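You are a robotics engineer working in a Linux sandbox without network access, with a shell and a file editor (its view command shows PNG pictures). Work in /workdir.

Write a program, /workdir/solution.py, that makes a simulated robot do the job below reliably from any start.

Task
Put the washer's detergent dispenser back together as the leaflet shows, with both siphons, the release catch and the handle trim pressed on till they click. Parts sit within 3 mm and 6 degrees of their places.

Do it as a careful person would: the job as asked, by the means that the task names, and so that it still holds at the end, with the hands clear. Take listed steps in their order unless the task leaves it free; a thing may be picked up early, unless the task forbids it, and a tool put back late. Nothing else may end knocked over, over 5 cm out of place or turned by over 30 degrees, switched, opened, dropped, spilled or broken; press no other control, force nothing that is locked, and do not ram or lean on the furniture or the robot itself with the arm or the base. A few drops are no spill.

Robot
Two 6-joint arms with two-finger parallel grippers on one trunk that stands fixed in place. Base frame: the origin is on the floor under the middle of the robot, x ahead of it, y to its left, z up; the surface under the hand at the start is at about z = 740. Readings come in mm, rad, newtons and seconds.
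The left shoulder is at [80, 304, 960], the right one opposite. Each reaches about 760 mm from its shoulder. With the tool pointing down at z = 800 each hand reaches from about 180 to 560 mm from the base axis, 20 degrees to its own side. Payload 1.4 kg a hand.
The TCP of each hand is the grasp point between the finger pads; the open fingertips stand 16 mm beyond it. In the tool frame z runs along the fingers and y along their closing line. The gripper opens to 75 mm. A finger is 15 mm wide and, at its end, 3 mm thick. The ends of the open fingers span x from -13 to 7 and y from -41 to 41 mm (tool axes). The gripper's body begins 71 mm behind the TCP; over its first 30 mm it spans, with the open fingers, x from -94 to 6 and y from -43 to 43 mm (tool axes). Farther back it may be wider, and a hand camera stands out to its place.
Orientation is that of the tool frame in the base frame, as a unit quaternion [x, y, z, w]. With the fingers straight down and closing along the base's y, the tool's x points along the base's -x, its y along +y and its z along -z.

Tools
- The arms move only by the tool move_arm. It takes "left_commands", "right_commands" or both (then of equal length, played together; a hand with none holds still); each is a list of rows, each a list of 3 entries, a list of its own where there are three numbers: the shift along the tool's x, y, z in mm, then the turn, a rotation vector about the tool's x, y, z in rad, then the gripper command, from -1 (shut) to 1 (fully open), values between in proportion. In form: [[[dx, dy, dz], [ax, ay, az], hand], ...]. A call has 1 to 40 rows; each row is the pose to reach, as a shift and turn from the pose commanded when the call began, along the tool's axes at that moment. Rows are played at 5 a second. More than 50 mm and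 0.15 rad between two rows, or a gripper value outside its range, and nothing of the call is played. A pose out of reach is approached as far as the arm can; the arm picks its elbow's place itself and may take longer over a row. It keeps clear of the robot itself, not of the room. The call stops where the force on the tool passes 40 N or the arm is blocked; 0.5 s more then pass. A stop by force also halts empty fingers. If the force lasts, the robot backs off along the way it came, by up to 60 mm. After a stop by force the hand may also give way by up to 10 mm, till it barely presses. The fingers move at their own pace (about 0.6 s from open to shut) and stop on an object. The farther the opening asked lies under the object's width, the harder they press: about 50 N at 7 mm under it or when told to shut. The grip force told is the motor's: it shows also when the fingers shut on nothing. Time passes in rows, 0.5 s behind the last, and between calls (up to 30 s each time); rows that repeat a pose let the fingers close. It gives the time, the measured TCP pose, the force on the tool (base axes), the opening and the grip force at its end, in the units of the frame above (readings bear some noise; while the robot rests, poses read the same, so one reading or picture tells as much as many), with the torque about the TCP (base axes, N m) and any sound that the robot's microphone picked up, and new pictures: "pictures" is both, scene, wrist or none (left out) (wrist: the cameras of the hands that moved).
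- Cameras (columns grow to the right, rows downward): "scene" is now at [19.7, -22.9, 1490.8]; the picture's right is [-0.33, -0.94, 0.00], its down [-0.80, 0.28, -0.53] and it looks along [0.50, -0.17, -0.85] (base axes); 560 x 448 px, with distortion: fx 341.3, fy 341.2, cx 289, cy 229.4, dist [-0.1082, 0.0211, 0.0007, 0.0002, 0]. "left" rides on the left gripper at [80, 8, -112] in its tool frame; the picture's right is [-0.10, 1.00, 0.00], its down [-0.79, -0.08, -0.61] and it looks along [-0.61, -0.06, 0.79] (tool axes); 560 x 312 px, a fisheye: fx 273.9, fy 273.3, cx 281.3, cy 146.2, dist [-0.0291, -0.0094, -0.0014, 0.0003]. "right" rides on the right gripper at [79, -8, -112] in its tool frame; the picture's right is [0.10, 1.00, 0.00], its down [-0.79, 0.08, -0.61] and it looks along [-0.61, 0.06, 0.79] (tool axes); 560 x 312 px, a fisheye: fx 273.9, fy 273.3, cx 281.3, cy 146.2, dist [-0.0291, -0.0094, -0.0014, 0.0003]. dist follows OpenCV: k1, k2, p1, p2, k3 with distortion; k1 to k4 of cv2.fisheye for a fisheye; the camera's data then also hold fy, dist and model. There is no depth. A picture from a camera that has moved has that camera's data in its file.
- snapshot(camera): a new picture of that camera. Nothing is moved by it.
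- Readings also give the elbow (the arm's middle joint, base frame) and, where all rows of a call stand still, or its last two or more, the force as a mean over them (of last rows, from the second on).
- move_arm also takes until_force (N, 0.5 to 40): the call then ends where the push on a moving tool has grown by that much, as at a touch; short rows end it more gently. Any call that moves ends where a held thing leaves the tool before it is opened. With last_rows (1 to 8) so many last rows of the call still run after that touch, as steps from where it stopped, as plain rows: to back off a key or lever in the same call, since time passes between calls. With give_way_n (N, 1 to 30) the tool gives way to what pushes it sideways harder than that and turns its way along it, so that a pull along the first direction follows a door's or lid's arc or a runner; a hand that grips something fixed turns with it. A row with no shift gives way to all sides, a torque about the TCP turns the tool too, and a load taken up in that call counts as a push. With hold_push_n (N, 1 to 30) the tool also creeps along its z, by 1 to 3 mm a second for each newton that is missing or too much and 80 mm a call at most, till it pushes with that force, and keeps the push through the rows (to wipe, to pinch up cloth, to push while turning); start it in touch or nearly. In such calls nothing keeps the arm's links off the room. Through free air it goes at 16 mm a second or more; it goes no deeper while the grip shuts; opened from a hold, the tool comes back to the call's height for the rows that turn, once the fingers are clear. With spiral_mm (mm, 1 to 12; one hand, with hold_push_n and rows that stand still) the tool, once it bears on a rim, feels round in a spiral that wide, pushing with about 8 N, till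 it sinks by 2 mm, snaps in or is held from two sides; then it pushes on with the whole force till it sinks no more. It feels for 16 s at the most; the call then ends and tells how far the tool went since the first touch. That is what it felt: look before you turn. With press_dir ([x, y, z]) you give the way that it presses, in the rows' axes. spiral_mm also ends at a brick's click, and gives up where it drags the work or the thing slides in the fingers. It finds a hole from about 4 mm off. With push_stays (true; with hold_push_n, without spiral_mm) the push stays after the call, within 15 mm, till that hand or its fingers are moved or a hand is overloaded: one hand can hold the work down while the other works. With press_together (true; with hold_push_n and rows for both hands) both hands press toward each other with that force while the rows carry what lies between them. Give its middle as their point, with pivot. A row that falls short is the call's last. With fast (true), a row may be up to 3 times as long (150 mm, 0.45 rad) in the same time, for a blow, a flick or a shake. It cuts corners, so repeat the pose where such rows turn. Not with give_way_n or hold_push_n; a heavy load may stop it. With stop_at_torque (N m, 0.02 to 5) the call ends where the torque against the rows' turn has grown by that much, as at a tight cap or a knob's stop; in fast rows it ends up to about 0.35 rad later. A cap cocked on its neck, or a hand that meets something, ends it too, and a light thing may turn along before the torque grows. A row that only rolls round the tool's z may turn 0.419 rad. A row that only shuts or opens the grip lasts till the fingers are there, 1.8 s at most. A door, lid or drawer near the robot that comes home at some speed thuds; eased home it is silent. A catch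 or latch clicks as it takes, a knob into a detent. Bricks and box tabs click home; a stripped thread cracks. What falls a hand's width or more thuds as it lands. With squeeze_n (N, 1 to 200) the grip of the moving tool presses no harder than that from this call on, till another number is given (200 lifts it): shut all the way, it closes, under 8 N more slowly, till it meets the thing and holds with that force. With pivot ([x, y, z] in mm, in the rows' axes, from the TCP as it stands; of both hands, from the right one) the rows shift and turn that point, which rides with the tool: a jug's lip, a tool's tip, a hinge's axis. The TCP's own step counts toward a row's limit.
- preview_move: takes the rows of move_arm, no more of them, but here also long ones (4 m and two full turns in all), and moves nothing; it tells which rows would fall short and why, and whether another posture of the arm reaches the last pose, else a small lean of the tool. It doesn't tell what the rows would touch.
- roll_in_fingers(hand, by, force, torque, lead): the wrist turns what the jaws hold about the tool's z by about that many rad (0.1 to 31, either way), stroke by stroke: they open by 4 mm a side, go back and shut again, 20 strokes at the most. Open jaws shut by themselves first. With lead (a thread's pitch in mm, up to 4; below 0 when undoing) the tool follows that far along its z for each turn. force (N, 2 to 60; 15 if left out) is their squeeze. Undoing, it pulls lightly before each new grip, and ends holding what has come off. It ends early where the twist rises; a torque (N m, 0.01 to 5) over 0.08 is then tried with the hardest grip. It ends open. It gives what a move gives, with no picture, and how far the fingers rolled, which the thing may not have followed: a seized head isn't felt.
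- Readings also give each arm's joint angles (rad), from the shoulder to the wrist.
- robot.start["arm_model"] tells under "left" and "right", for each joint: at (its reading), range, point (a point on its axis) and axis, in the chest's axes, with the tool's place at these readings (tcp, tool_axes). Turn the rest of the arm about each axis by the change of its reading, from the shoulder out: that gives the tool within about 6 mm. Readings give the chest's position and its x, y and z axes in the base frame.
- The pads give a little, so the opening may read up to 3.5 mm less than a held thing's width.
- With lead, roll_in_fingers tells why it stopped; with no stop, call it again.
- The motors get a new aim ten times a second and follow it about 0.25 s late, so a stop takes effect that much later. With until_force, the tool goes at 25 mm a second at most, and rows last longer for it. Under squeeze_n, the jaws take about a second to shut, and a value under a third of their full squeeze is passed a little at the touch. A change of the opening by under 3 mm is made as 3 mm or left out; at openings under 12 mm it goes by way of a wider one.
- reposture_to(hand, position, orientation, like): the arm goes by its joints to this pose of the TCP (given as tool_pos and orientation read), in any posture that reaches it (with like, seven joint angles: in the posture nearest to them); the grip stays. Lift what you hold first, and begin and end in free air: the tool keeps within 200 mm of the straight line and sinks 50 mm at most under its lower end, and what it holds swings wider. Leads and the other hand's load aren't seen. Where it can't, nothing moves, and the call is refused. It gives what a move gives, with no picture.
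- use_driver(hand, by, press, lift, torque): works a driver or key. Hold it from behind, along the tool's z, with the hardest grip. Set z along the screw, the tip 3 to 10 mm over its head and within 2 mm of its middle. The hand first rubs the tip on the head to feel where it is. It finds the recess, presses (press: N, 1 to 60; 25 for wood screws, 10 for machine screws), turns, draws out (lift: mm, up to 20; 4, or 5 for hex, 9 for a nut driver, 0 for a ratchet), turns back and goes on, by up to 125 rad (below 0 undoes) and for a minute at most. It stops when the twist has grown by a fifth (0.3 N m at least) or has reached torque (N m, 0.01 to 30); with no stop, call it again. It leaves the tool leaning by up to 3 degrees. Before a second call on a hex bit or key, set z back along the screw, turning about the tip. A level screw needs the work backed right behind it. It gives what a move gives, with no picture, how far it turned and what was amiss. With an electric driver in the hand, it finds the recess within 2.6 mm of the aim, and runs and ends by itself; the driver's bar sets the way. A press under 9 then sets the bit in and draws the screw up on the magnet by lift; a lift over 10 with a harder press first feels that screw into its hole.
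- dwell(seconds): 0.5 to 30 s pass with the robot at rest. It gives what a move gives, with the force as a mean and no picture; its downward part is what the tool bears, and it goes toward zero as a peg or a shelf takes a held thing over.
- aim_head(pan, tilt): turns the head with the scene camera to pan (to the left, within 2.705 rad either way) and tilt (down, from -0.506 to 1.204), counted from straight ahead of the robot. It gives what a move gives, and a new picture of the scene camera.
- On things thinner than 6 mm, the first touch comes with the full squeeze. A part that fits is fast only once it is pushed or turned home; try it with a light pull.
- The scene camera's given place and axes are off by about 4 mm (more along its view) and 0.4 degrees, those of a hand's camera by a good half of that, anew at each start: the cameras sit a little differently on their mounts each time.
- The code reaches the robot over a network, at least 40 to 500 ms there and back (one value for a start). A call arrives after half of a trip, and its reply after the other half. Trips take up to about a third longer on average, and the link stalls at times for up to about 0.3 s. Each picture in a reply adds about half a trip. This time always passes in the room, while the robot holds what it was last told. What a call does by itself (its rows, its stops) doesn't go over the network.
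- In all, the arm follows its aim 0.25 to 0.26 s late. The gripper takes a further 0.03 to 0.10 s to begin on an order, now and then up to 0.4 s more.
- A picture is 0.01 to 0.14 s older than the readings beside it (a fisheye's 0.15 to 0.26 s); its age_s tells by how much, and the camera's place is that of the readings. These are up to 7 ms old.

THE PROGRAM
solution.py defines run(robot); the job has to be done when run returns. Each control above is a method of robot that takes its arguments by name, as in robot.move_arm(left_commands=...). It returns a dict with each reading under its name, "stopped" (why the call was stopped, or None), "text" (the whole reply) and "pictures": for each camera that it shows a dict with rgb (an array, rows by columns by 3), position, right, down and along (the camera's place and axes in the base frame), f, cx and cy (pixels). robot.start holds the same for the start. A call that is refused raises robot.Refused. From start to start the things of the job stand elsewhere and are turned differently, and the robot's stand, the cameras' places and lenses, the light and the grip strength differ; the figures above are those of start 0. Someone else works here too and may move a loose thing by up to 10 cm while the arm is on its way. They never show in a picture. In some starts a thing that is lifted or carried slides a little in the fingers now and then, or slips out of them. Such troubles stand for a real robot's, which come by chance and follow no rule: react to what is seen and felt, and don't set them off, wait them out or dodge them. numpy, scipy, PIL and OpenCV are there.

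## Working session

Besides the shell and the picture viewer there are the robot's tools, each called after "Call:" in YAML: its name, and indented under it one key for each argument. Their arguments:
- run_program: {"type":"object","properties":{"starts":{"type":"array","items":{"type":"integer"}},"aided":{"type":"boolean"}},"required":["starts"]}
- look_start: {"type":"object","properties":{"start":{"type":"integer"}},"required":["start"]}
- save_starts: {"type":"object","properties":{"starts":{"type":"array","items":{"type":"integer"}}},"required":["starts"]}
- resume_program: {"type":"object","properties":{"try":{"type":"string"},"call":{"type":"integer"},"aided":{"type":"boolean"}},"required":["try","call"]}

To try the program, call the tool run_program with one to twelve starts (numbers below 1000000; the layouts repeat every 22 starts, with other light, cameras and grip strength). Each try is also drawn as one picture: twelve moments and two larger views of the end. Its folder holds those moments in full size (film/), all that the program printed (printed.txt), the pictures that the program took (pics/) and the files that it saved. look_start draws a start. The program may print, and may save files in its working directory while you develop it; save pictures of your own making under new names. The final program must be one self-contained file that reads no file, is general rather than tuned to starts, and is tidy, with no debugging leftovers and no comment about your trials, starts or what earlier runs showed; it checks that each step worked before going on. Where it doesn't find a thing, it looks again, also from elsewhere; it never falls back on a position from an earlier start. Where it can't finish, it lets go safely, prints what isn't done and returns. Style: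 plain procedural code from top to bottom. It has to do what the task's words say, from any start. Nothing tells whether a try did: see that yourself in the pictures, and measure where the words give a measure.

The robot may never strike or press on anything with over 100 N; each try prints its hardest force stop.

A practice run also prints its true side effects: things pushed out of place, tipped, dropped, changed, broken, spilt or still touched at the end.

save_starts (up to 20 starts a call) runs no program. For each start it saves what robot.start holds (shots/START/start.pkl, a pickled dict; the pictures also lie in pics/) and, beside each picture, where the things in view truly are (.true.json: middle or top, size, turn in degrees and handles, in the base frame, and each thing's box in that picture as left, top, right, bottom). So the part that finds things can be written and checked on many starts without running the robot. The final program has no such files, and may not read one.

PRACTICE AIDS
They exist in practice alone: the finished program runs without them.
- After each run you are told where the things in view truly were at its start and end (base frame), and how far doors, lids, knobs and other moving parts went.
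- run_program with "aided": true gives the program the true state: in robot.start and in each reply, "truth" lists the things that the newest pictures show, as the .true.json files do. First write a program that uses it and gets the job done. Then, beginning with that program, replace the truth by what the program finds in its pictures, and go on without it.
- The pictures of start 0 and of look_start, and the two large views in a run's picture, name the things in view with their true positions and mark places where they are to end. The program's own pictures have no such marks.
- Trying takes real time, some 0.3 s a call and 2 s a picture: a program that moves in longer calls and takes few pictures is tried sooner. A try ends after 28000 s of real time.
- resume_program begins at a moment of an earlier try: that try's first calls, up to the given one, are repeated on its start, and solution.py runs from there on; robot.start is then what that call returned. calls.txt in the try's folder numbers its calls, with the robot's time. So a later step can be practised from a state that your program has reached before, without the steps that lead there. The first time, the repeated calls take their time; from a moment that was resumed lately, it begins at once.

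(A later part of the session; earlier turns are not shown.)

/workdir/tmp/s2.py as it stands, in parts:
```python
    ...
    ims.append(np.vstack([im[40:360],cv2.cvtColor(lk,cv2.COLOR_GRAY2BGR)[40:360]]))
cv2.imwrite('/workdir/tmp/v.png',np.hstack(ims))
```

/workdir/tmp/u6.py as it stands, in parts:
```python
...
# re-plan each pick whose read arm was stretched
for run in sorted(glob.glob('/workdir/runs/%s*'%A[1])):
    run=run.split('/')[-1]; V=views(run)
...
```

```bash
cd /workdir && sed -n 270,340p src/p8_skills.py; echo ......; sed -n 445,659p src/p8_skills.py
```

```text
# ---------------------------------------------------------------- handling

def see_ahead(view, name, expected, first):
    """Measures a thing that the hand is going for; gives how well it fits. In an odd posture the hand may be far off its reading."""
    last = places[name]
    place(name, expected)
    fit = see(view, name, 12 if first else 8, (-6, 0, 6) if first else (0,), looseness(name), 0.4)
    found = places[name] if fit > 0.4 else last
    if fit < 0.62:
        place(name, last)
        wider = see(view, name, 20, (0,), 4, 0)
        if wider > max(fit + 0.2, 0.62):
            LOG('  WIDE %.2f' % fit)  # DEV
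            return wider
    place(name, found)
    return fit


def pick(robot, move):
    """Takes a thing up as planned, steering by the hand's camera; gives whether it is in the hand."""
    hand, name = move['hand'], move['name']
    state, anchor = hands[hand], places[name]
    attempts.setdefault(('take', name), []).append((hand, anchor @ move['pick']))
    calibrate(robot, hand)
    close_in(robot, hand, move['opening'])
    up = upward(anchor @ move['pick'])
    back = unit(up - (anchor @ move['pick'])[:3, 2])
    view = travel(robot, hand, shifted(anchor @ move['pick'], back * 45))
    see_landmarks(view)
    for k in range(5):
        fit = see_ahead(view, name, anchor, k == 0)
        target = within_reach(hand, places[name] @ move['pick'])
        LOG('  pick %.2f' % fit, fmt(inv(tool(hand)) @ target), 'anchor', (places[name] - anchor)[:3, 3])  # DEV
        SHOW(view, 'pick')  # DEV
        if fit < (0.45, 0.2, 0, 0, 0)[k] and (fit < 0.3 - k or not colour_shows(view, name)):
            slide(robot, hand, shifted(tool(hand), up * 30))
            return False
        off = (target - tool(hand))[:3, 3]
        if k == 4 or (k > 1 and np.linalg.norm(off[:2]) < 1.8 and abs(off[2]) < 1.2):
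            break
        if k < 2:
            view = step_to(robot, hand, shifted(target, back * 18 * (k == 0)), 10 - 3 * k)
        else:
            view = come_again(robot, hand, lag(hand) @ target, up)
    if np.ptp(apply(places[name], SHAPE[name]['corners'])[:, 2]) < 8:
        touch_down(robot, hand, 3)
    set_jaws(robot, hand, 0)
    looked_along.pop(name, None)
    seen = inv(tool(hand)) @ places[name]
    axes = turn(aligning((seen @ move['held'])[:3, 1], Y)) @ seen[:3, :3]
    grip = pose(apply(seen, move['point']) * (1, 0, 1) - axes @ move['point'], axes)
    state.update(load=name, grip=grip, held=grip, gripped=state['width'], origin=places[name])
    LOG('  shut', state['width'], fmt(grip @ move['held']))  # DEV
    landmarks.pop('rest' if name in PLATES else name, None)
    if abs(state['width'] - move['width']) < 3.5 and not has_lost(hand):
        view = step_to(robot, hand, shifted(tool(hand), Z * (PARTS[name][1] + 15 if is_over_dispenser(name) else 40)))
        if not has_lost(hand):
            see_load(view, just_taken=True)
            LOG('  lifted %.2f' % view['load fit'], state['width'], fmt(state['held'] @ move['held']))  # DEV
            SHOW(view, 'lifted')  # DEV
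            attempts['take', name].pop()
            return True
        place(name, state['origin'])
    let_go(robot, hand, move['opening'] - state['width'])
    return False


def drag(robot, name):
    """Draws a thing that is hard to take over the table with the shut fingertips; gives whether there was a way to try."""
    plan = plan_dragging(name)
......
    """How far the held part is from its seat, along the dispenser's axes."""
    return (inv(places['dispenser']) @ tool(hand) @ hands[hand]['held'] - seat)[:3, 3]


def tool_over(hand, seat, offset):
    return places['dispenser'] @ shifted(seat, offset) @ inv(hands[hand]['held'])


def finger_room(hand, seat):
    """How far the fingers stay above everything when the part is home as it sits in the hand now."""
    state, T = hands[hand], tool_over(hand, seat, (0, 0, 0))
    clear = headroom(apply(T, finger_points(state['width'] + 3)), heights(all_but(state['load'])))
    LOG('    finger room', clear, arm_cost(hand, T, 0)) if clear < 0 else None  # DEV
    return clear if np.isfinite(arm_cost(hand, T, 0)) else -np.inf


def see_dispenser(view, reach):
    """Measures the dispenser, and by its panel once that is on, as the trim goes there; gives whether it is in its place."""
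    fit = see(view, 'dispenser', reach, (-3, 0, 3) if reach > 4 else (0,), 2)
    if fit <= 0.5 and reach < 14:
        fit = see(view, 'dispenser', 14, (-4, 0, 4), 2)
    if 'front panel' in seated and see(view, 'front panel', 6, (0,), 1, 0.65) > 0.65:
        place('dispenser', places['front panel'] @ inv(seated['front panel']))
        fit += 0.3
    view['fit'] = fit  # DEV
    return fit > 0.5


def see_both(view, seat, reach=4.0):
    """Measures the held part and the dispenser; gives whether both are still there."""
    hand = view['hand']
    if has_lost(hand):
        return False
    found = see_dispenser(view, reach)
    see_load(view, off_seat(hand, seat)[2] > PARTS[hands[hand]['load']][1] - 4)
    LOG('  ins %.2f %.2f' % (view['fit'], view['load fit']), off_seat(hand, seat), to_step(inv(places['dispenser'] @ seat) @ tool(hand) @ hands[hand]['held'])[3:] / DEG, 'hand', hands[hand]['width'], fmt(hands[hand]['held'] @ inv(hands[hand]['grip'])))  # DEV
    SHOW(view, 'ins')  # DEV
    return found


def likeliest_spot(landings, sinks, error, sight, play):
    """Where the guide most likely is, given where the part came down so far and what share of the way in it sank there.

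    Pictures err mostly along the line of sight, so an error in the guide's height also tells of one sideways.
    """
    away = OFFSETS - 0.7 * np.clip(error, -4, 4) * sight[:2] / max(sight[2], 60)
    along, across = away @ unit(sight[:2]), away @ unit(np.cross(Z, sight)[:2])
    scatters = (0.8, 1.9, 1.0), (0.2, 3.5, 2.5)
    odds = sum(share / (a * b) * np.exp(-0.5 * ((along / a) ** 2 + (across / b) ** 2)) for share, a, b in scatters)
    for landing, sink in zip(landings, sinks):
        distance = np.linalg.norm((OFFSETS - landing[:2]) / play, axis=-1)
        slips_in, catches = (0.01 + 0.92 / (1 + np.exp(5 * (distance - reach))) for reach in (1, 2))
        odds = odds * (slips_in if sink > 1 else (0.05 + catches) * (1 - slips_in / 2) if sink > 0.6 else 1 - slips_in)
    odds = cv2.GaussianBlur(odds, (0, 0), sigmaX=0.7 * play[1] / OFFSET_STEP, sigmaY=0.7 * play[0] / OFFSET_STEP)
    return OFFSETS[np.unravel_index(odds.argmax(), odds.shape)]


def seek(robot, hand, seat, view):
    """Taps the part lightly on its guide, spot by spot, till it sinks onto it; gives the height it sank from, or None."""
    state = hands[hand]
    _, entry, play = PARTS[state['load']]
    landings, spot, level, tries, drop = [], np.zeros(2), entry - 2.0, 0, 0.55 * min(entry, 8)
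    while len(landings) < 30:
        if not see_both(view, seat) or finger_room(hand, seat) < -3 - 0.3 * entry:
            break
        hover, trim, tries = off_seat(hand, seat), lag(hand), tries + 1
        if hover[2] > max(level, entry) + 19:  # something beside the guide holds the part up
            break
        if tries > 3 or (np.linalg.norm(hover[:2] - spot) < 0.3 + 0.4 * tries + 0.6 * bool(landings) and hover[2] < max(level, entry) + 8):
            lower(robot, hand, hover[2] - level + 5)
            if level - 5.5 < off_seat(hand, seat)[2] < level - 1 + 3 * (not landings):
                lower(robot, hand, 4)
            landed = off_seat(hand, seat)
            LOG('  tap', spot, landed, 'level %.1f' % level)  # DEV
            if landed[2] < level - drop:
                return level
            landings.append((hover + landed) / 2 * (1, 1, 0) + Z * landed[2])
            tops = np.array(landings)[:, 2]
            top = np.median(tops[tops > tops.max() - 2.5])
            sight = (inv(places['dispenser']) @ view['pose'])[:3, 3] - seat[:3, 3] - Z * entry
            level, tries = max(top, entry - 2 - len(landings)), 0
            spot = likeliest_spot(landings, (level - tops) / drop, (top - entry) * (top > entry - 3.5), sight, play)
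        view = come_again(robot, hand, trim @ tool_over(hand, seat, (*spot, max(level, entry) + 5)))
    return None


def press(robot, hand, most, travel_left):
    """Presses straight down, harder and harder and with a little sway, till it clicks or gives way; then eases off."""
    state = hands[hand]
    start, first, aside = state['aim'], state['read'][:3, 3], np.zeros(3)
    for k, newtons in enumerate(np.arange(5, most + 6, 2.5)):
        if heard['click']:
            break
        sway = 1.5 * np.array([np.cos(2.4 * k), np.sin(2.4 * k), 0])
        felt = bear(robot, hand, aside + sway - Z * newtons)
        aside += 0.5 * (felt + sway) * (1, 1, 0)
        moved = state['read'][:3, 3] - first
        LOG('  press %.0f' % newtons, felt, moved, heard['click'])  # DEV
        if state['short'] or felt[2] > most or -moved[2] > travel_left + 0.25 * newtons or np.linalg.norm(moved[:2]) > 8:
            break
    if not state['short']:
        eased = shifted(start, state['read'][:3, 3] - first)
        play(robot, hand, line(hand, state['aim'], eased, 8) + [eased] * 2)


def insert(robot, hand, seat):
    """Brings the held part down its guide in the dispenser; gives whether it got there."""
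    name, entry = hands[hand]['load'], PARTS[hands[hand]['load']][1]
    standoff = -Y * 11 * (name == 'front panel')  # keeps its lower edge off the dispenser's rim
    for attempt in range(2):
        view = travel(robot, hand, tool_over(hand, seat, standoff + Z * (entry + 25)))
        see_landmarks(view)
        if see_both(view, seat, 14):
            break
        if has_lost(hand) or attempt:
            return False
        survey(robot, ['dispenser'])
        if 'dispenser' not in places or finger_room(hand, seat) == -np.inf:
            return False
    landmarks.pop('dispenser', None)
    heard['click'] = False
    level = seek(robot, hand, seat, step_to(robot, hand, tool_over(hand, seat, standoff + Z * (entry + 5))))
    if level is not None:
        home = np.clip(level - entry, 0, 4)  # the pictures put the seat as much too low as they do the guide's top
        slide(robot, hand, shifted(tool(hand), -places['dispenser'][:3, 2] * (off_seat(hand, seat)[2] - home)), 4)
        touch_down(robot, hand, 4)
        if off_seat(hand, seat)[2] > home + 4.5 and finger_room(hand, seat) > 0:
            press(robot, hand, 8, off_seat(hand, seat)[2])
            touch_down(robot, hand, 3)
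        see_both(hand_view(robot, hand, {}), seat)
        off = off_seat(hand, seat)
        if not has_lost(hand) and off[2] < home + max(5, 0.5 * entry) and np.linalg.norm(off[:2]) < max(6, 0.4 * min(entry, 22)):
            lower(robot, hand, -5)
            return True
    slide(robot, hand, shifted(tool(hand), Z * max(10, entry + 20 - off_seat(hand, seat)[2])), 6)
    return False


def press_on_top(robot, hand, name, seat):
    """Presses a part that sits on its guide home with the shut fingertips."""
    set_jaws(robot, hand, 0)
    axes, view = tool(hand)[:3, :3], hand_view(robot, hand, {})
    tip = axes @ (1.5 - np.clip(40 * axes[2, 0], -4, 4), 0, 16)
    for height in (20, 8, 8):
        see_dispenser(view, 6)
        target = pose(apply(places['dispenser'] @ seat, Z * (SHAPE[name]['size'][2] + height)) - tip, axes)
        view = come_again(robot, hand, lag(hand) @ target)
    SHOW(view, 'top')  # DEV
    touch_down(robot, hand, 6)
    press(robot, hand, 33, 3)
    lower(robot, hand, -5)
    return step_to(robot, hand, shifted(tool(hand), Z * 50))


def see_on_seat(view, name, seat):
    """Looks for a part on its seat, then above it and askew; gives how well it fits and whether it is home."""
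    home = places['dispenser'] @ seat
    set_screens(view, name)
    frame = pose(apply(home, SHAPE[name]['middle']))
    T, fit, _ = best_fit(view, name, [home], frame, 5, (1.7, 1.7, 1), (0.4, 0.4, 5))
    for lift in np.arange(3, PARTS[name][1] + 4, 6) if fit < 0.75 else ():
        other, better, _ = best_fit(view, name, [shifted(home, Z * lift)], frame, 8, (3, 3, 3), (4, 4, 6))
        if better > max(fit + 0.2, 0.6):
            T, fit = other, better - 0.1
    place(name, T)
    off = to_step(inv(home) @ T)
    LOG('  home? %s %.2f' % (name, fit), fmt(to_pose(off)))  # DEV
    SHOW(view, 'home')  # DEV
    return fit, np.linalg.norm(off[:2]) < 5.5 and off[2] < 3.5 and np.linalg.norm(off[3:]) < 6 * DEG


def sits_home(robot, hand, view, name, seat):
    """Whether the part is seen on its seat, in this view or else in others; its place is noted as it is seen."""
    poses, sight, cost = viewpoints(hand, apply(places['dispenser'] @ seat, SHAPE[name]['middle']), 170, [name, 'dispenser'])
    for attempt in range(3):
        fit, home = see_on_seat(view, name, seat) if see_dispenser(view, 8) else (0, False)
        if (home and fit > 0.55 - 0.1 * attempt) or (attempt and fit > 0.6) or attempt == 2 or not len(poses):
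            return home and fit > 0.3
        k = cost.argmin()
        cost += 2 * (sight @ sight[k] > 0.85)
        view = look_from(robot, hand, poses[k])


def square_up(robot, hand, view, name, seat, gap):
    """Grips a part again that has turned on its peg as it was let go, which turns it back into line."""
    for _ in range(3):
        if heard['click'] or not see_dispenser(view, 8) or see_on_seat(view, name, seat)[0] < 0.6:
            break
        if abs(to_step(inv(places['dispenser'] @ seat) @ places[name])[5]) < 2.5 * DEG:
            break
        LOG('SQUARE')  # DEV
        for height in (20, 2.5):
            come_again(robot, hand, lag(hand) @ tool_over(hand, seat, Z * height))
        SHOW(VIEW, 'square')  # DEV
        set_jaws(robot, hand, 0)
        view = let_go(robot, hand, gap)


def make_fast(robot, hand, seat, gap):
    """Lets go of the part in its guide and sees to it that it is home; gives whether it is."""
    name = hands[hand]['load']
    place(name, places['dispenser'] @ seat)
    view = let_go(robot, hand, gap)
    if name not in CLICKING:
        return sits_home(robot, hand, view, name, seat)
    if name == 'release catch':
        square_up(robot, hand, view, name, seat, gap)
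    for _ in range(3):
        if not heard['click']:
            view = press_on_top(robot, hand, name, seat)
    if see_dispenser(view, 8):
        see_on_seat(view, name, seat)
    return heard['click']
```

```bash
cd /workdir && cat > tmp/mp.py <<'E'
"""mp.py RUNFOLDER cols scale name... -> tmp/v.png (hand pictures are turned upright)"""
import sys,cv2,numpy as np,glob
d=glob.glob('/workdir/runs/%s*'%sys.argv[1])[0]; cols=int(sys.argv[2]); sc=float(sys.argv[3]); ims=[]
for n in sys.argv[4:]:
    crop=None
    if '@' in n: n,c=n.split('@'); crop=[int(x) for x in c.split(',')]
    f=glob.glob('%s/pics/%s*.png'%(d,n))[0]; im=cv2.imread(f)
    if 'scene' not in f: im=im[::-1,::-1].copy()
    if crop: im=im[crop[1]:crop[3],crop[0]:crop[2]]
    im=(255*(im/255.)**.75).astype(np.uint8); im=cv2.resize(im,None,fx=sc,fy=sc,interpolation=cv2.INTER_CUBIC if sc>1 else cv2.INTER_AREA)
    cv2.putText(im,f.split('/')[-1][:-4],(3,14),0,.5,(0,255,255),1); ims.append(im)
h=max(i.shape[0] for i in ims); w=max(i.shape[1] for i in ims); out=np.zeros((h*((len(ims)+cols-1)//cols),w*cols,3),np.uint8)
for k,i in enumerate(ims): out[k//cols*h:k//cols*h+i.shape[0],k%cols*w:k%cols*w+i.shape[1]]=i
cv2.imwrite('/workdir/tmp/v.png',out)
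E
ls runs/063_start474/pics | grep png | tr '\n' ' ' | tail -c 1300; echo; sed -n 255,312p runs/063_start474/calls.txt | cut -c1-130; cat runs/063_start474/pics/332_left.json
```

```text
g 220_left.png 221_left.png 223_left.png 226_left.png 227_left.png 229_left.png 230_left.png 232_left.png 234_left.png 240_left.png 243_left.png 245_left.png 246_left.png 247_left.png 248_left.png 257_left.png 258_left.png 261_left.png 262_left.png 263_left.png 265_left.png 266_left.png 267_left.png 272_left.png 275_left.png 277_left.png 278_left.png 280_left.png 281_left.png 282_left.png 283_left.png 285_left.png 286_left.png 288_left.png 289_left.png 294_left.png 297_left.png 298_left.png 300_left.png 302_left.png 304_left.png 305_left.png 309_left.png 310_left.png 311_left.png 313_left.png 315_left.png 316_left.png 317_left.png 320_left.png 321_left.png 324_left.png 325_left.png 327_left.png 328_left.png 331_scene.png 332_left.png 334_left.png 336_left.png 339_left.png 340_left.png 341_left.png 343_left.png 344_left.png 345_left.png 346_left.png 350_left.png 353_left.png 354_left.png 356_right.png 357_right.png 359_right.png 360_right.png 361_right.png 362_right.png 364_right.png 365_right.png 372_right.png 374_left.png 375_left.png 376_left.png 377_left.png 379_left.png 380_left.png 381_left.png 383_left.png 384_left.png 385_left.png 390_left.png 393_left.png 395_left.png 396_left.png 397_left.png 398_left.png 409_left.png 410_left.png 411_left.png 412_left.png 415_scene.png 
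255 772.0 s move_arm
256 774.1 s move_arm
257 776.0 s move_arm
258 783.2 s move_arm
259 797.6 s move_arm
260 799.2 s move_arm
261 822.5 s move_arm
262 824.4 s move_arm
263 826.9 s move_arm
264 851.6 s move_arm
265 853.4 s move_arm
266 862.1 s move_arm
267 864.4 s move_arm
268 872.1 s move_arm
269 880.8 s move_arm
270 894.8 s move_arm
271 896.5 s move_arm
272 919.2 s move_arm
273 921.2 s move_arm
274 923.0 s move_arm
275 925.4 s move_arm
276 927.7 s move_arm
277 929.6 s move_arm
278 932.0 s move_arm
279 947.4 s move_arm
280 949.0 s move_arm
281 965.5 s move_arm
282 967.4 s move_arm
283 975.5 s move_arm
284 985.5 s move_arm
285 998.4 s move_arm
286 999.5 s aim_head
287 1010.8 s move_arm
288 1042.9 s move_arm
289 1046.4 s move_arm
290 1048.2 s move_arm
291 1051.5 s move_arm
292 1066.6 s move_arm
293 1068.0 s move_arm
294 1069.8 s move_arm
295 1071.7 s move_arm
296 1073.9 s move_arm
297 1075.8 s move_arm
298 1083.1 s move_arm
299 1085.2 s move_arm
300 1087.9 s move_arm
301 1090.2 s move_arm
302 1091.9 s move_arm
303 1093.4 s move_arm
304 1093.5 s snapshot
305 1095.2 s move_arm
306 1097.3 s move_arm
307 1099.2 s move_arm
308 1101.5 s move_arm
309 1106.5 s move_arm
310 1114.4 s move_arm
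311 1125.3 s move_arm
312 1127.1 s move_arm
{"position": [562.5, 373.6, 943.6], "right": [-0.8453, -0.1275, -0.5189], "down": [-0.4543, 0.6826, 0.5724], "along": [0.2813, 0.7196, -0.6349], "f": 273.9, "cx": 281.3, "cy": 146.2, "fy": 273.3, "dist": [-0.0291, -0.0094, -0.0014, 0.0003], "model": "fisheye", "age_s": 0.175}
```

```bash
cd /workdir && python tmp/mp.py 063_start474 3 0.8 325 327 328 331_scene@60,40,400,300 332 334 336 339 340 343 345 353
```

```text
(no output)
```

View /workdir/tmp/v.png

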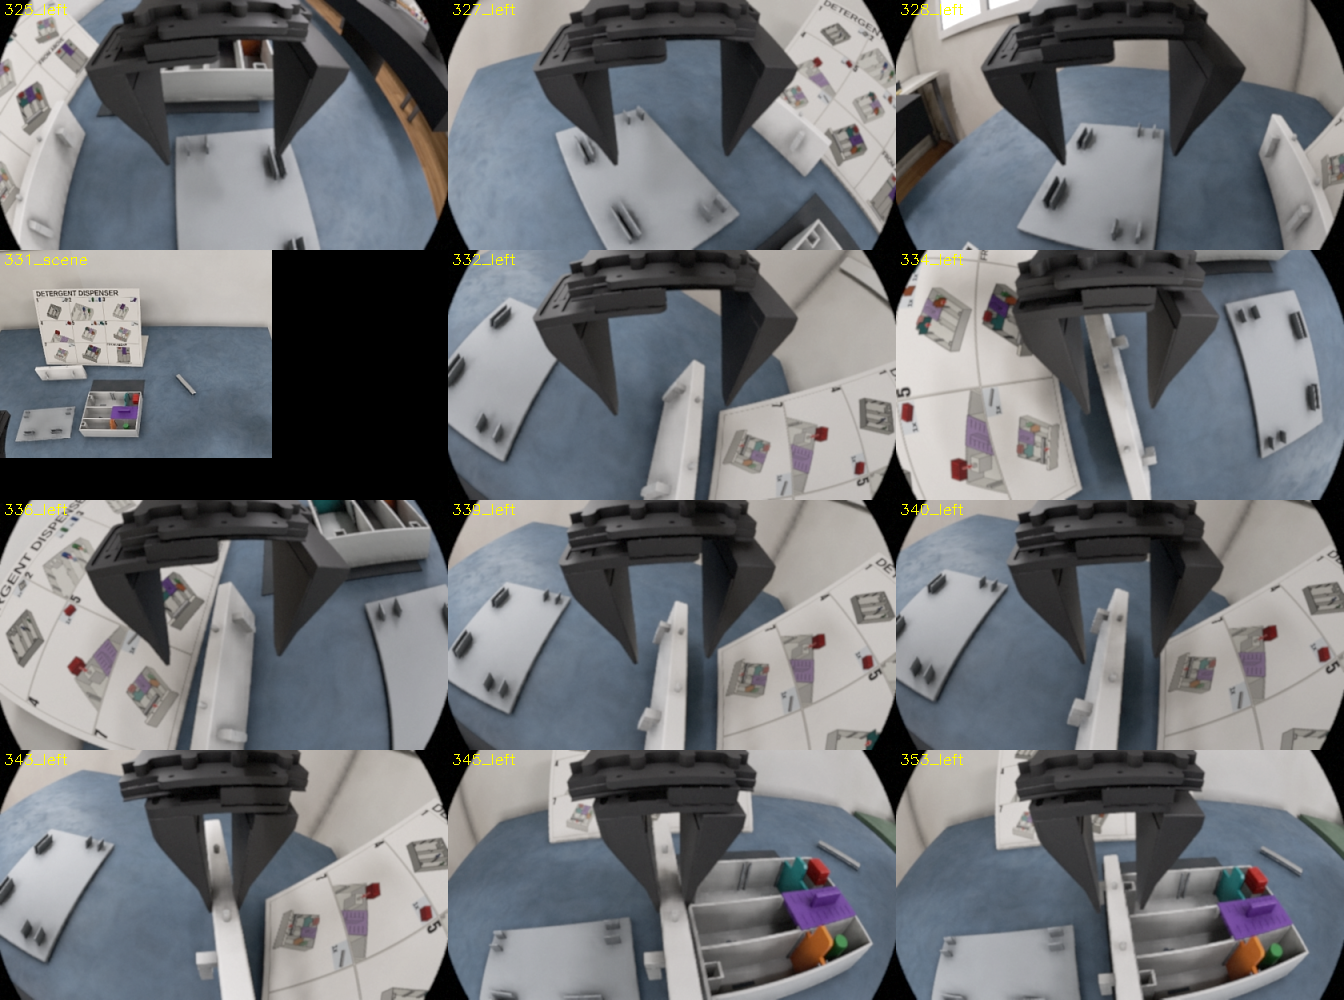

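```bash
cd /workdir && ls runs/063_start463/pics | grep png | sed 's/.png//; s/_left/l/; s/_right/r/; s/_scene/S/' | tr '\n' ' '; echo; awk '{printf "%s:%s ", $1, $2} $4!="move_arm"{printf "[%s] ", $4}' runs/063_start463/calls.txt | cut -c1-3500; tail -c 600 runs/063_start463/calls.txt
```

```text
000l 000r 000S 004S 005l 009l 010l 012l 014l 015l 017l 019l 020l 021l 023l 025l 027l 035l 036l 038l 040l 041l 043l 044l 051l 052l 054l 055l 056l 057l 060l 061l 069l 070l 074r 077r 078r 081r 082r 083r 085r 086r 087r 088r 090r 091r 092r 094r 095r 104r 106r 110l 111l 112l 113l 114l 116l 119l 127l 128l 131l 132l 133l 134l 136l 137l 138l 139l 140l 141l 151l 154l 156l 157l 158l 160l 181l 183l 184l 185l 186l 205l 207l 208l 209l 210l 233l 234l 235l 237S 238l 239l 242r 243r 244r 245r 246r 247r 249r 250r 258r 259r 262l 263l 264l 265l 267l 270l 277l 278l 280l 281l 282l 283l 284l 286l 287l 288l 290l 291l 292l 297l 300l 302l 303l 304l 305l 317l 318l 320S 
1:1.8 2:6.6 3:7.7 [aim_head] 4:45.4 5:58.5 6:60.1 7:71.7 8:81.6 9:85.8 10:92.0 11:100.2 12:102.0 13:103.5 14:105.8 15:108.1 16:110.2 17:112.0 18:118.1 19:119.4 20:121.0 21:122.4 22:123.8 23:125.8 24:127.6 25:155.1 26:169.5 27:171.2 28:172.7 29:175.0 30:176.8 31:185.0 32:186.2 33:188.1 34:189.5 35:190.9 36:192.9 37:194.7 38:228.9 39:231.5 40:233.4 41:236.1 42:238.7 43:241.2 44:242.8 45:250.9 46:252.2 47:253.8 48:255.2 49:256.6 50:258.0 51:260.0 52:261.8 53:270.2 54:301.0 55:309.6 56:322.5 57:323.7 58:332.1 59:345.8 60:347.0 61:356.5 62:366.0 63:372.1 64:375.3 65:383.8 66:385.5 67:387.0 68:389.3 69:391.6 70:393.7 71:395.3 72:399.8 73:401.1 74:402.9 75:404.3 76:405.7 77:407.1 78:408.5 79:410.5 80:412.4 81:421.1 82:421.9 83:433.7 84:442.4 85:443.4 86:445.3 87:446.6 88:449.2 89:451.5 90:453.8 91:455.4 92:464.2 93:468.8 94:470.1 95:471.5 96:472.9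 97:474.3 98:475.7 99:477.1 100:479.1 101:480.9 102:486.3 103:490.1 104:491.9 105:493.6 106:495.3 107:497.6 108:499.7 109:501.3 110:507.4 111:510.6 112:513.2 113:515.6 114:518.0 115:520.2 116:522.0 117:523.4 118:525.0 119:527.6 120:529.4 121:530.8 122:532.2 123:532.3 [snapshot] 124:533.9 125:535.9 126:537.7 127:540.1 128:540.2 [snapshot] 129:543.0 130:545.4 131:547.8 132:549.2 133:550.6 134:552.0 135:553.4 136:554.8 137:556.5 138:559.1 139:561.1 140:562.7 141:564.7 142:567.1 143:569.7 144:571.3 145:572.9 146:575.5 147:577.5 148:579.8 149:582.8 150:584.2 151:586.0 152:587.9 153:588.0 [snapshot] 154:590.5 155:592.9 156:595.3 157:596.7 158:598.1 159:599.5 160:601.0 161:602.4 162:604.0 163:606.8 164:609.0 165:610.8 166:612.4 167:614.9 168:617.5 169:618.9 170:620.9 171:624.1 172:627.0 173:628.4 174:630.1 175:632.0 176:632.1 [snapshot] 177:634.6 178:636.9 179:639.3 180:640.7 181:642.1 182:643.5 183:644.9 184:646.4 185:648.0 186:650.0 187:652.0 188:653.8 189:655.8 190:658.3 191:660.7 192:662.3 193:664.0 194:666.6 195:668.4 196:670.6 197:672.4 198:675.6 199:677.0 200:679.0 201:682.6 202:685.5 203:691.9 204:693.0 [aim_head] 205:698.2 206:708.2 207:736.6 208:741.8 209:750.9 210:752.6 211:754.1 212:756.4 213:758.7 214:760.8 215:762.6 216:766.0 217:767.3 218:769.1 219:770.6 220:772.0 221:773.4 222:775.4 223:777.2 224:780.6 225:792.8 226:801.5 227:802.3 228:804.1 229:805.8 230:808.1 231:810.3 232:812.1 233:820.9 234:825.3 235:826.6 236:828.0 237:829.4 238:830.8 239:832.2 240:834.2 241:836.0 242:839.8 243:842.0 244:844.2 245:845.7 246:847.4 247:849.9 248:852.2 249:854.2 250:856.0 251:863.4 252:865.2 253:867.6 254:870.0 255:872.6 256:874.6 257:876.0 258:877.8 259:879.2 260:879.3 [snapshot] 261:880.9 262:882.7 263:884.5 264:886.6 265:886.7 [snapshot] 266:889.1 267:891.5 268:893.9 269:895.3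 270:896.7 271:898.1 272:899.5 273:902.1 274:904.2 275:905.8 276:907.6 277:909.4 278:910.8 279:912.6 280:920.1 281:951.6 282:953.1 [aim_head] 
 s move_arm
255 872.6 s move_arm
256 874.6 s move_arm
257 876.0 s move_arm
258 877.8 s move_arm
259 879.2 s move_arm
260 879.3 s snapshot
261 880.9 s move_arm
262 882.7 s move_arm
263 884.5 s move_arm
264 886.6 s move_arm
265 886.7 s snapshot
266 889.1 s move_arm
267 891.5 s move_arm
268 893.9 s move_arm
269 895.3 s move_arm
270 896.7 s move_arm
271 898.1 s move_arm
272 899.5 s move_arm
273 902.1 s move_arm
274 904.2 s move_arm
275 905.8 s move_arm
276 907.6 s move_arm
277 909.4 s move_arm
278 910.8 s move_arm
279 912.6 s move_arm
280 920.1 s move_arm
281 951.6 s move_arm
282 953.1 s aim_head
```

```bash
cd /workdir && C=@140,60,440,290; python tmp/mp.py 063_start463 5 0.95 128$C 132$C 134$C 137$C 139$C 141$C 151$C 154$C 157$C 160$C 181$C 183$C 186$C 205$C 207$C 210$C 233$C 234$C 235$C 238$C
```

```text
(no output)
```

View /workdir/tmp/v.png

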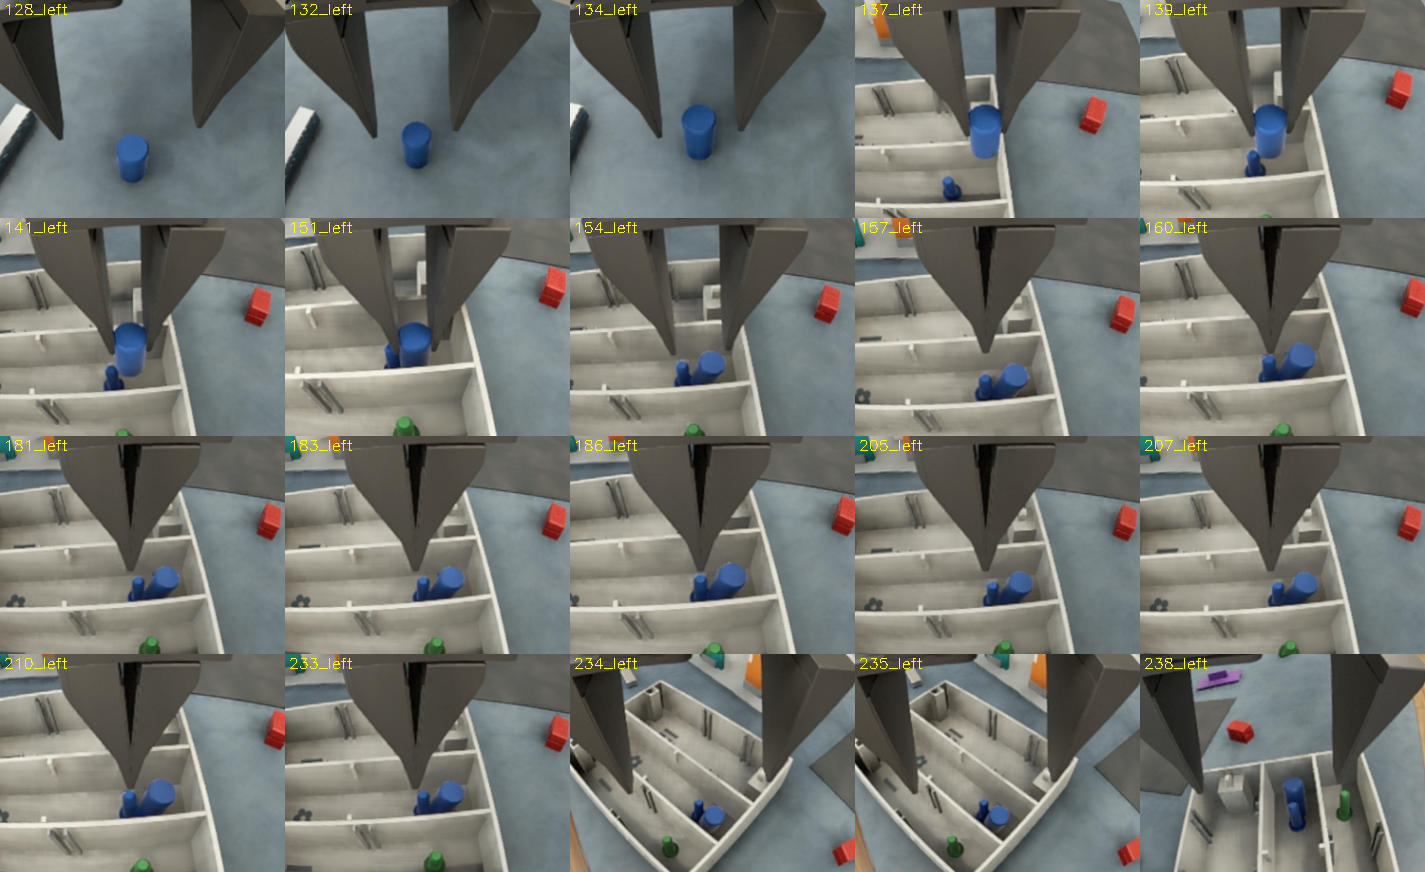

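```bash
cd /workdir && cat dev/off.py; sed -n 1,31p src/p5_looking.py; sed -n 1,30p src/p4_moves.py; cat dev/resume.py; cat dev/r8.py; cat dev/log.py; nproc
```

```text
import glob,json,pickle,time,sys
for _f in sorted(glob.glob('/workdir/src/p*.py')): exec(compile(open(_f).read(),_f,'exec'))
exec(open('/workdir/dev/log.py').read())
np.set_printoptions(precision=2,suppress=True,linewidth=170)
def load(f):
    p=json.load(open(f[:-4]+'.json')); p['rgb']=cv2.imread(f)[...,::-1].copy(); p['file']=f; return p
def tile(ims,cols):
    H=max(i.shape[0] for i in ims); W=max(i.shape[1] for i in ims)
    ims=[np.pad(i,((0,H-i.shape[0]),(0,W-i.shape[1]),(0,0))) for i in ims]
    while len(ims)%cols: ims.append(np.zeros_like(ims[0]))
    return np.vstack([np.hstack(ims[i:i+cols]) for i in range(0,len(ims),cols)])
def overlay(view,items,size=330,label='',full=False):
    px=[outline(view,n,T)[1:4:2] for n,T in items]; allp=np.vstack([p[0] for p in px]+[np.zeros((0,2))])
    if len(allp)==0 or full: allp=np.array([[0,0],view['rgb'].shape[1::-1]])
    lo=np.maximum(allp.min(0)-12,0).astype(int); hi=np.minimum(allp.max(0)+12,view['rgb'].shape[1::-1]).astype(int)
    sc=min(size/(hi-lo).max(),6)
    im=(255*(view['rgb'][lo[1]:hi[1],lo[0]:hi[0],::-1]/255.)**.7).astype(np.uint8)
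    im=cv2.resize(im,None,fx=sc,fy=sc,interpolation=cv2.INTER_CUBIC)
    for p,b in px:
        for u,k in zip(((p-lo+.5)*sc-.5).round().astype(int),b):
            if 0<=u[0]<im.shape[1] and 0<=u[1]<im.shape[0]: im[u[1],u[0]]=(0,255,255) if k else (255,255,0)
    if view['model']=='fisheye': im=im[::-1,::-1].copy()
    cv2.putText(im,label,(2,11),0,.38,(0,255,255),1); return im
def ortho(p,Tc,o,a,b,ra,rb,sc=5,grid=10,gamma=.7):
    A=np.arange(ra[0],ra[1],1/sc); B=np.arange(rb[1],rb[0],-1/sc)
    P=np.array(o,float)+A[None,:,None]*np.array(a,float)+B[:,None,None]*np.array(b,float)
    uv=project(p,apply(Tc,P)).astype(np.float32)
    im=cv2.remap(p['rgb'][...,::-1].copy(),uv,None,cv2.INTER_CUBIC); im=(255*(im/255.)**gamma).astype(np.uint8)
    for x in np.arange(np.ceil(ra[0]/grid)*grid,ra[1],grid):
        U=int(round((x-ra[0])*sc)); cv2.putText(im,'%d'%x,(U-8,10),0,.35,(0,255,255),1)
        for y in np.arange(np.ceil(rb[0]/grid)*grid,rb[1],grid):
            V=int(round((rb[1]-y)*sc)); cv2.circle(im,(U,V),1,(0,255,255),-1); cv2.putText(im,'%d'%y,(0,V+4),0,.35,(0,255,255),1)
    return im
def true_pose(t):
    n=t['name'].replace('detergent ',''); R=turn(Z*t['yaw']*DEG)
    return pose(np.array(t['centre'])-R@SHAPE[n]['middle'],R)
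# ---------------------------------------------------------------- keeping track of things

places = {}
seated = {}
# The filter's state: the drift of each arm and the pose of each landmark.
OWN = {'left': slice(0, 9), 'right': slice(9, 18), 'dispenser': slice(18, 24), 'rest': slice(24, 30)}
landmarks = {}
doubt = np.zeros((30, 30))


def wake(robot):
    note(robot.start)
    for hand, state in hands.items():
        state.update(aim=state['read'], opening=75.0, load=None, grip=None, short=False, looks=0, drift=np.zeros(9))
        state.update(camera=inv(state['read']) @ make_view(robot.start['pictures'][hand])['pose'], mount_known=spread(2.5, 0.01))
        q = joints_for(hand, pose(arm_base(hand) + (380, 0, -130), DOWN))[0]
        levers = np.array([(tool_for(hand, q + nudge) - tool_for(hand, q))[:3, 3] / 1e-4 for nudge in np.eye(6) * 1e-4]).T
        causes = np.block([[np.eye(6), np.zeros((6, 3))], [-levers, np.eye(3)]]) * np.repeat((1.3 * DEG, 2.5 * DEG, 3.0), 3)
        doubt[OWN[hand], OWN[hand]] = causes @ causes.T


def place(name, T):
    places[name] = T
    if name == 'dispenser':
        places.update({part: T @ seat for part, seat in seated.items()})


def middle_of(name):
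    return apply(places[name], SHAPE[name]['middle'])


# ---------------------------------------------------------------- moving

hands = {'left': {}, 'right': {}}
heard = {'click': False}


def true_pose_at(hand, read, drift=None):
    """Where the tool truly is at a reading; the drift is an offset of each joint and a shift of the whole arm."""
    drift = hands[hand]['drift'] if drift is None else drift
    return shifted(tool_for(hand, joints_for(hand, read)[0] + drift[:6]), drift[6:])


def reading_for(hand, T):
    return tool_for(hand, room_to_move(hand, T)[0])


def room_to_move(hand, T):
    """The joint angles for true tool poses, and the room left to the nearest limit."""
    drift = hands[hand]['drift']
    return joints_for(hand, shifted(T, -drift[6:]), drift[:6])


def within_reach(hand, T):
    """A true pose, drawn in a little where it lies at the very end of the arm's reach."""
    nearer = shifted(T, unit((arm_base(hand) - T[:3, 3]) * (1, 1, 0)) * np.arange(20)[:, None])
    return nearer[np.argmax(room_to_move(hand, nearer)[1] > 0.04)]


def tool(hand):
    return true_pose_at(hand, hands[hand]['read'])
"""resume.py RUN VIEW script.py : builds solution.py with the state of that view; prints the call to resume from"""
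import os,zlib,base64,sys
A=sys.argv; __name__='x'; exec(open('/workdir/dev/view.py').read())
d=views(A[1])[int(A[2])]; st={k:d[k] for k in('places','seated','hands','landmarks','doubt','room','move') if k in d}
open('/workdir/tmp/state.py','w').write('STATE=%r\n'%base64.b64encode(zlib.compress(pickle.dumps(st))))
os.system('/workdir/dev/build.sh tmp/state.py '+A[3])
run=glob.glob('/workdir/runs/%s*'%A[1])[0]
if 'time' in d: print(run,min(((abs(float(l.split()[1])-d['time']),l.strip()) for l in open(run+'/calls.txt') if l[0].isdigit())))

def run(robot):
    restore(robot)
    LOG('RESULT',fit_part(robot,'green siphon'))
    LOG('t=%.0f' % NOW[0],'\n'+'.'*2500)
import pickle,time
np.set_printoptions(precision=1,suppress=True,linewidth=170)
def LOG(*a): print(*a,flush=True)
def fmt(T): e=to_step(T); return '%s%s'%(e[:3].round(1),(e[3:]/DEG).round(1))
def lean_of(T): return np.degrees(np.arccos(np.clip(-T[2,2],-1,1)))*(1 if T[2,0]<=0 else -1)
def describe(m):
    if m is None: return 'NO MOVE'
    n=m['name']; a=places[n]@m['pick']; g=(places['dispenser']@m['goal'] if m['home'] else m['goal']); b=g@m['held']
    return '%s w%d+%d lean %d->%d skew %d roll %d->%d m %.2f %.2f to %s up %s yaw %d gap %d'%(m['hand'],m['width'],m['opening']-m['width'],lean_of(a),lean_of(b),np.degrees(np.linalg.norm(to_step(inv(m['pick'])@m['held'])[3:])),
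        joints_for(m['hand'],a)[0][5]/DEG,joints_for(m['hand'],b)[0][5]/DEG,joints_for(m['hand'],a)[1],joints_for(m['hand'],b)[1],'SEAT' if m['home'] else g[:2,3].round(),g[2,:3].round(),np.degrees(np.arctan2(g[1,1],g[0,1])),m['gap'])
SHOTS=[]; TRUTH=[]; NOW=[0]
def SAID(hand,r):
    keep=[l for l in r['text'].split('\n') if l and not l.startswith(('left_','right_','chest','head pan','time:','left joints','right joints','Picture','picture'))]
    t=' | '.join(keep).replace('the force on the tool changed by as much as was asked; the commanded pose now lies on the row\'s line, as far along as the tool got','touch')
    if r['stopped'] or 'click' in t or 'heard' in t or 'reach' in t: print('   >>',t[:260],np.array(r[hand+'_force']),'t=%.0f'%r['time'],flush=True)
    NOW[0]=r['time']
    with open('calls.pkl','ab') as f: pickle.dump(dict(hand=hand,time=r['time'],aim=globals().get('SENT'),read=hands[hand]['read'],force=r[hand+'_force'],torque=r[hand+'_ft_torque'],width=hands[hand]['width'],load=hands[hand]['load']),f)
    if r.get('truth'): TRUTH[:]=r['truth']
def SHOW(view,tag):
    import zlib,copy
    d={k:v for k,v in view.items() if k not in('maps','log','colour','screens','gripper')}
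    d.update(tag=tag,places=places,truth=TRUTH,hands=hands,seated=seated,landmarks=landmarks,doubt=doubt,time=NOW[0],room=zlib.compress(pickle.dumps(room),1),move=globals().get('MOVE'))
    with open('views.pkl','ab') as f: pickle.dump(d,f)
    print('#%d'%len(SHOTS),end=' '); SHOTS.append(tag)
def restore(robot):
    import zlib,base64
    d=pickle.loads(zlib.decompress(base64.b64decode(STATE)))
    places.update(d['places']); seated.update(d['seated'])
    for h in hands: hands[h].update(d['hands'][h])
    landmarks.update(d['landmarks']); doubt[:]=d['doubt']; room.update(pickle.loads(zlib.decompress(d['room'])))
    note(robot.start); return d.get('move')
2
```

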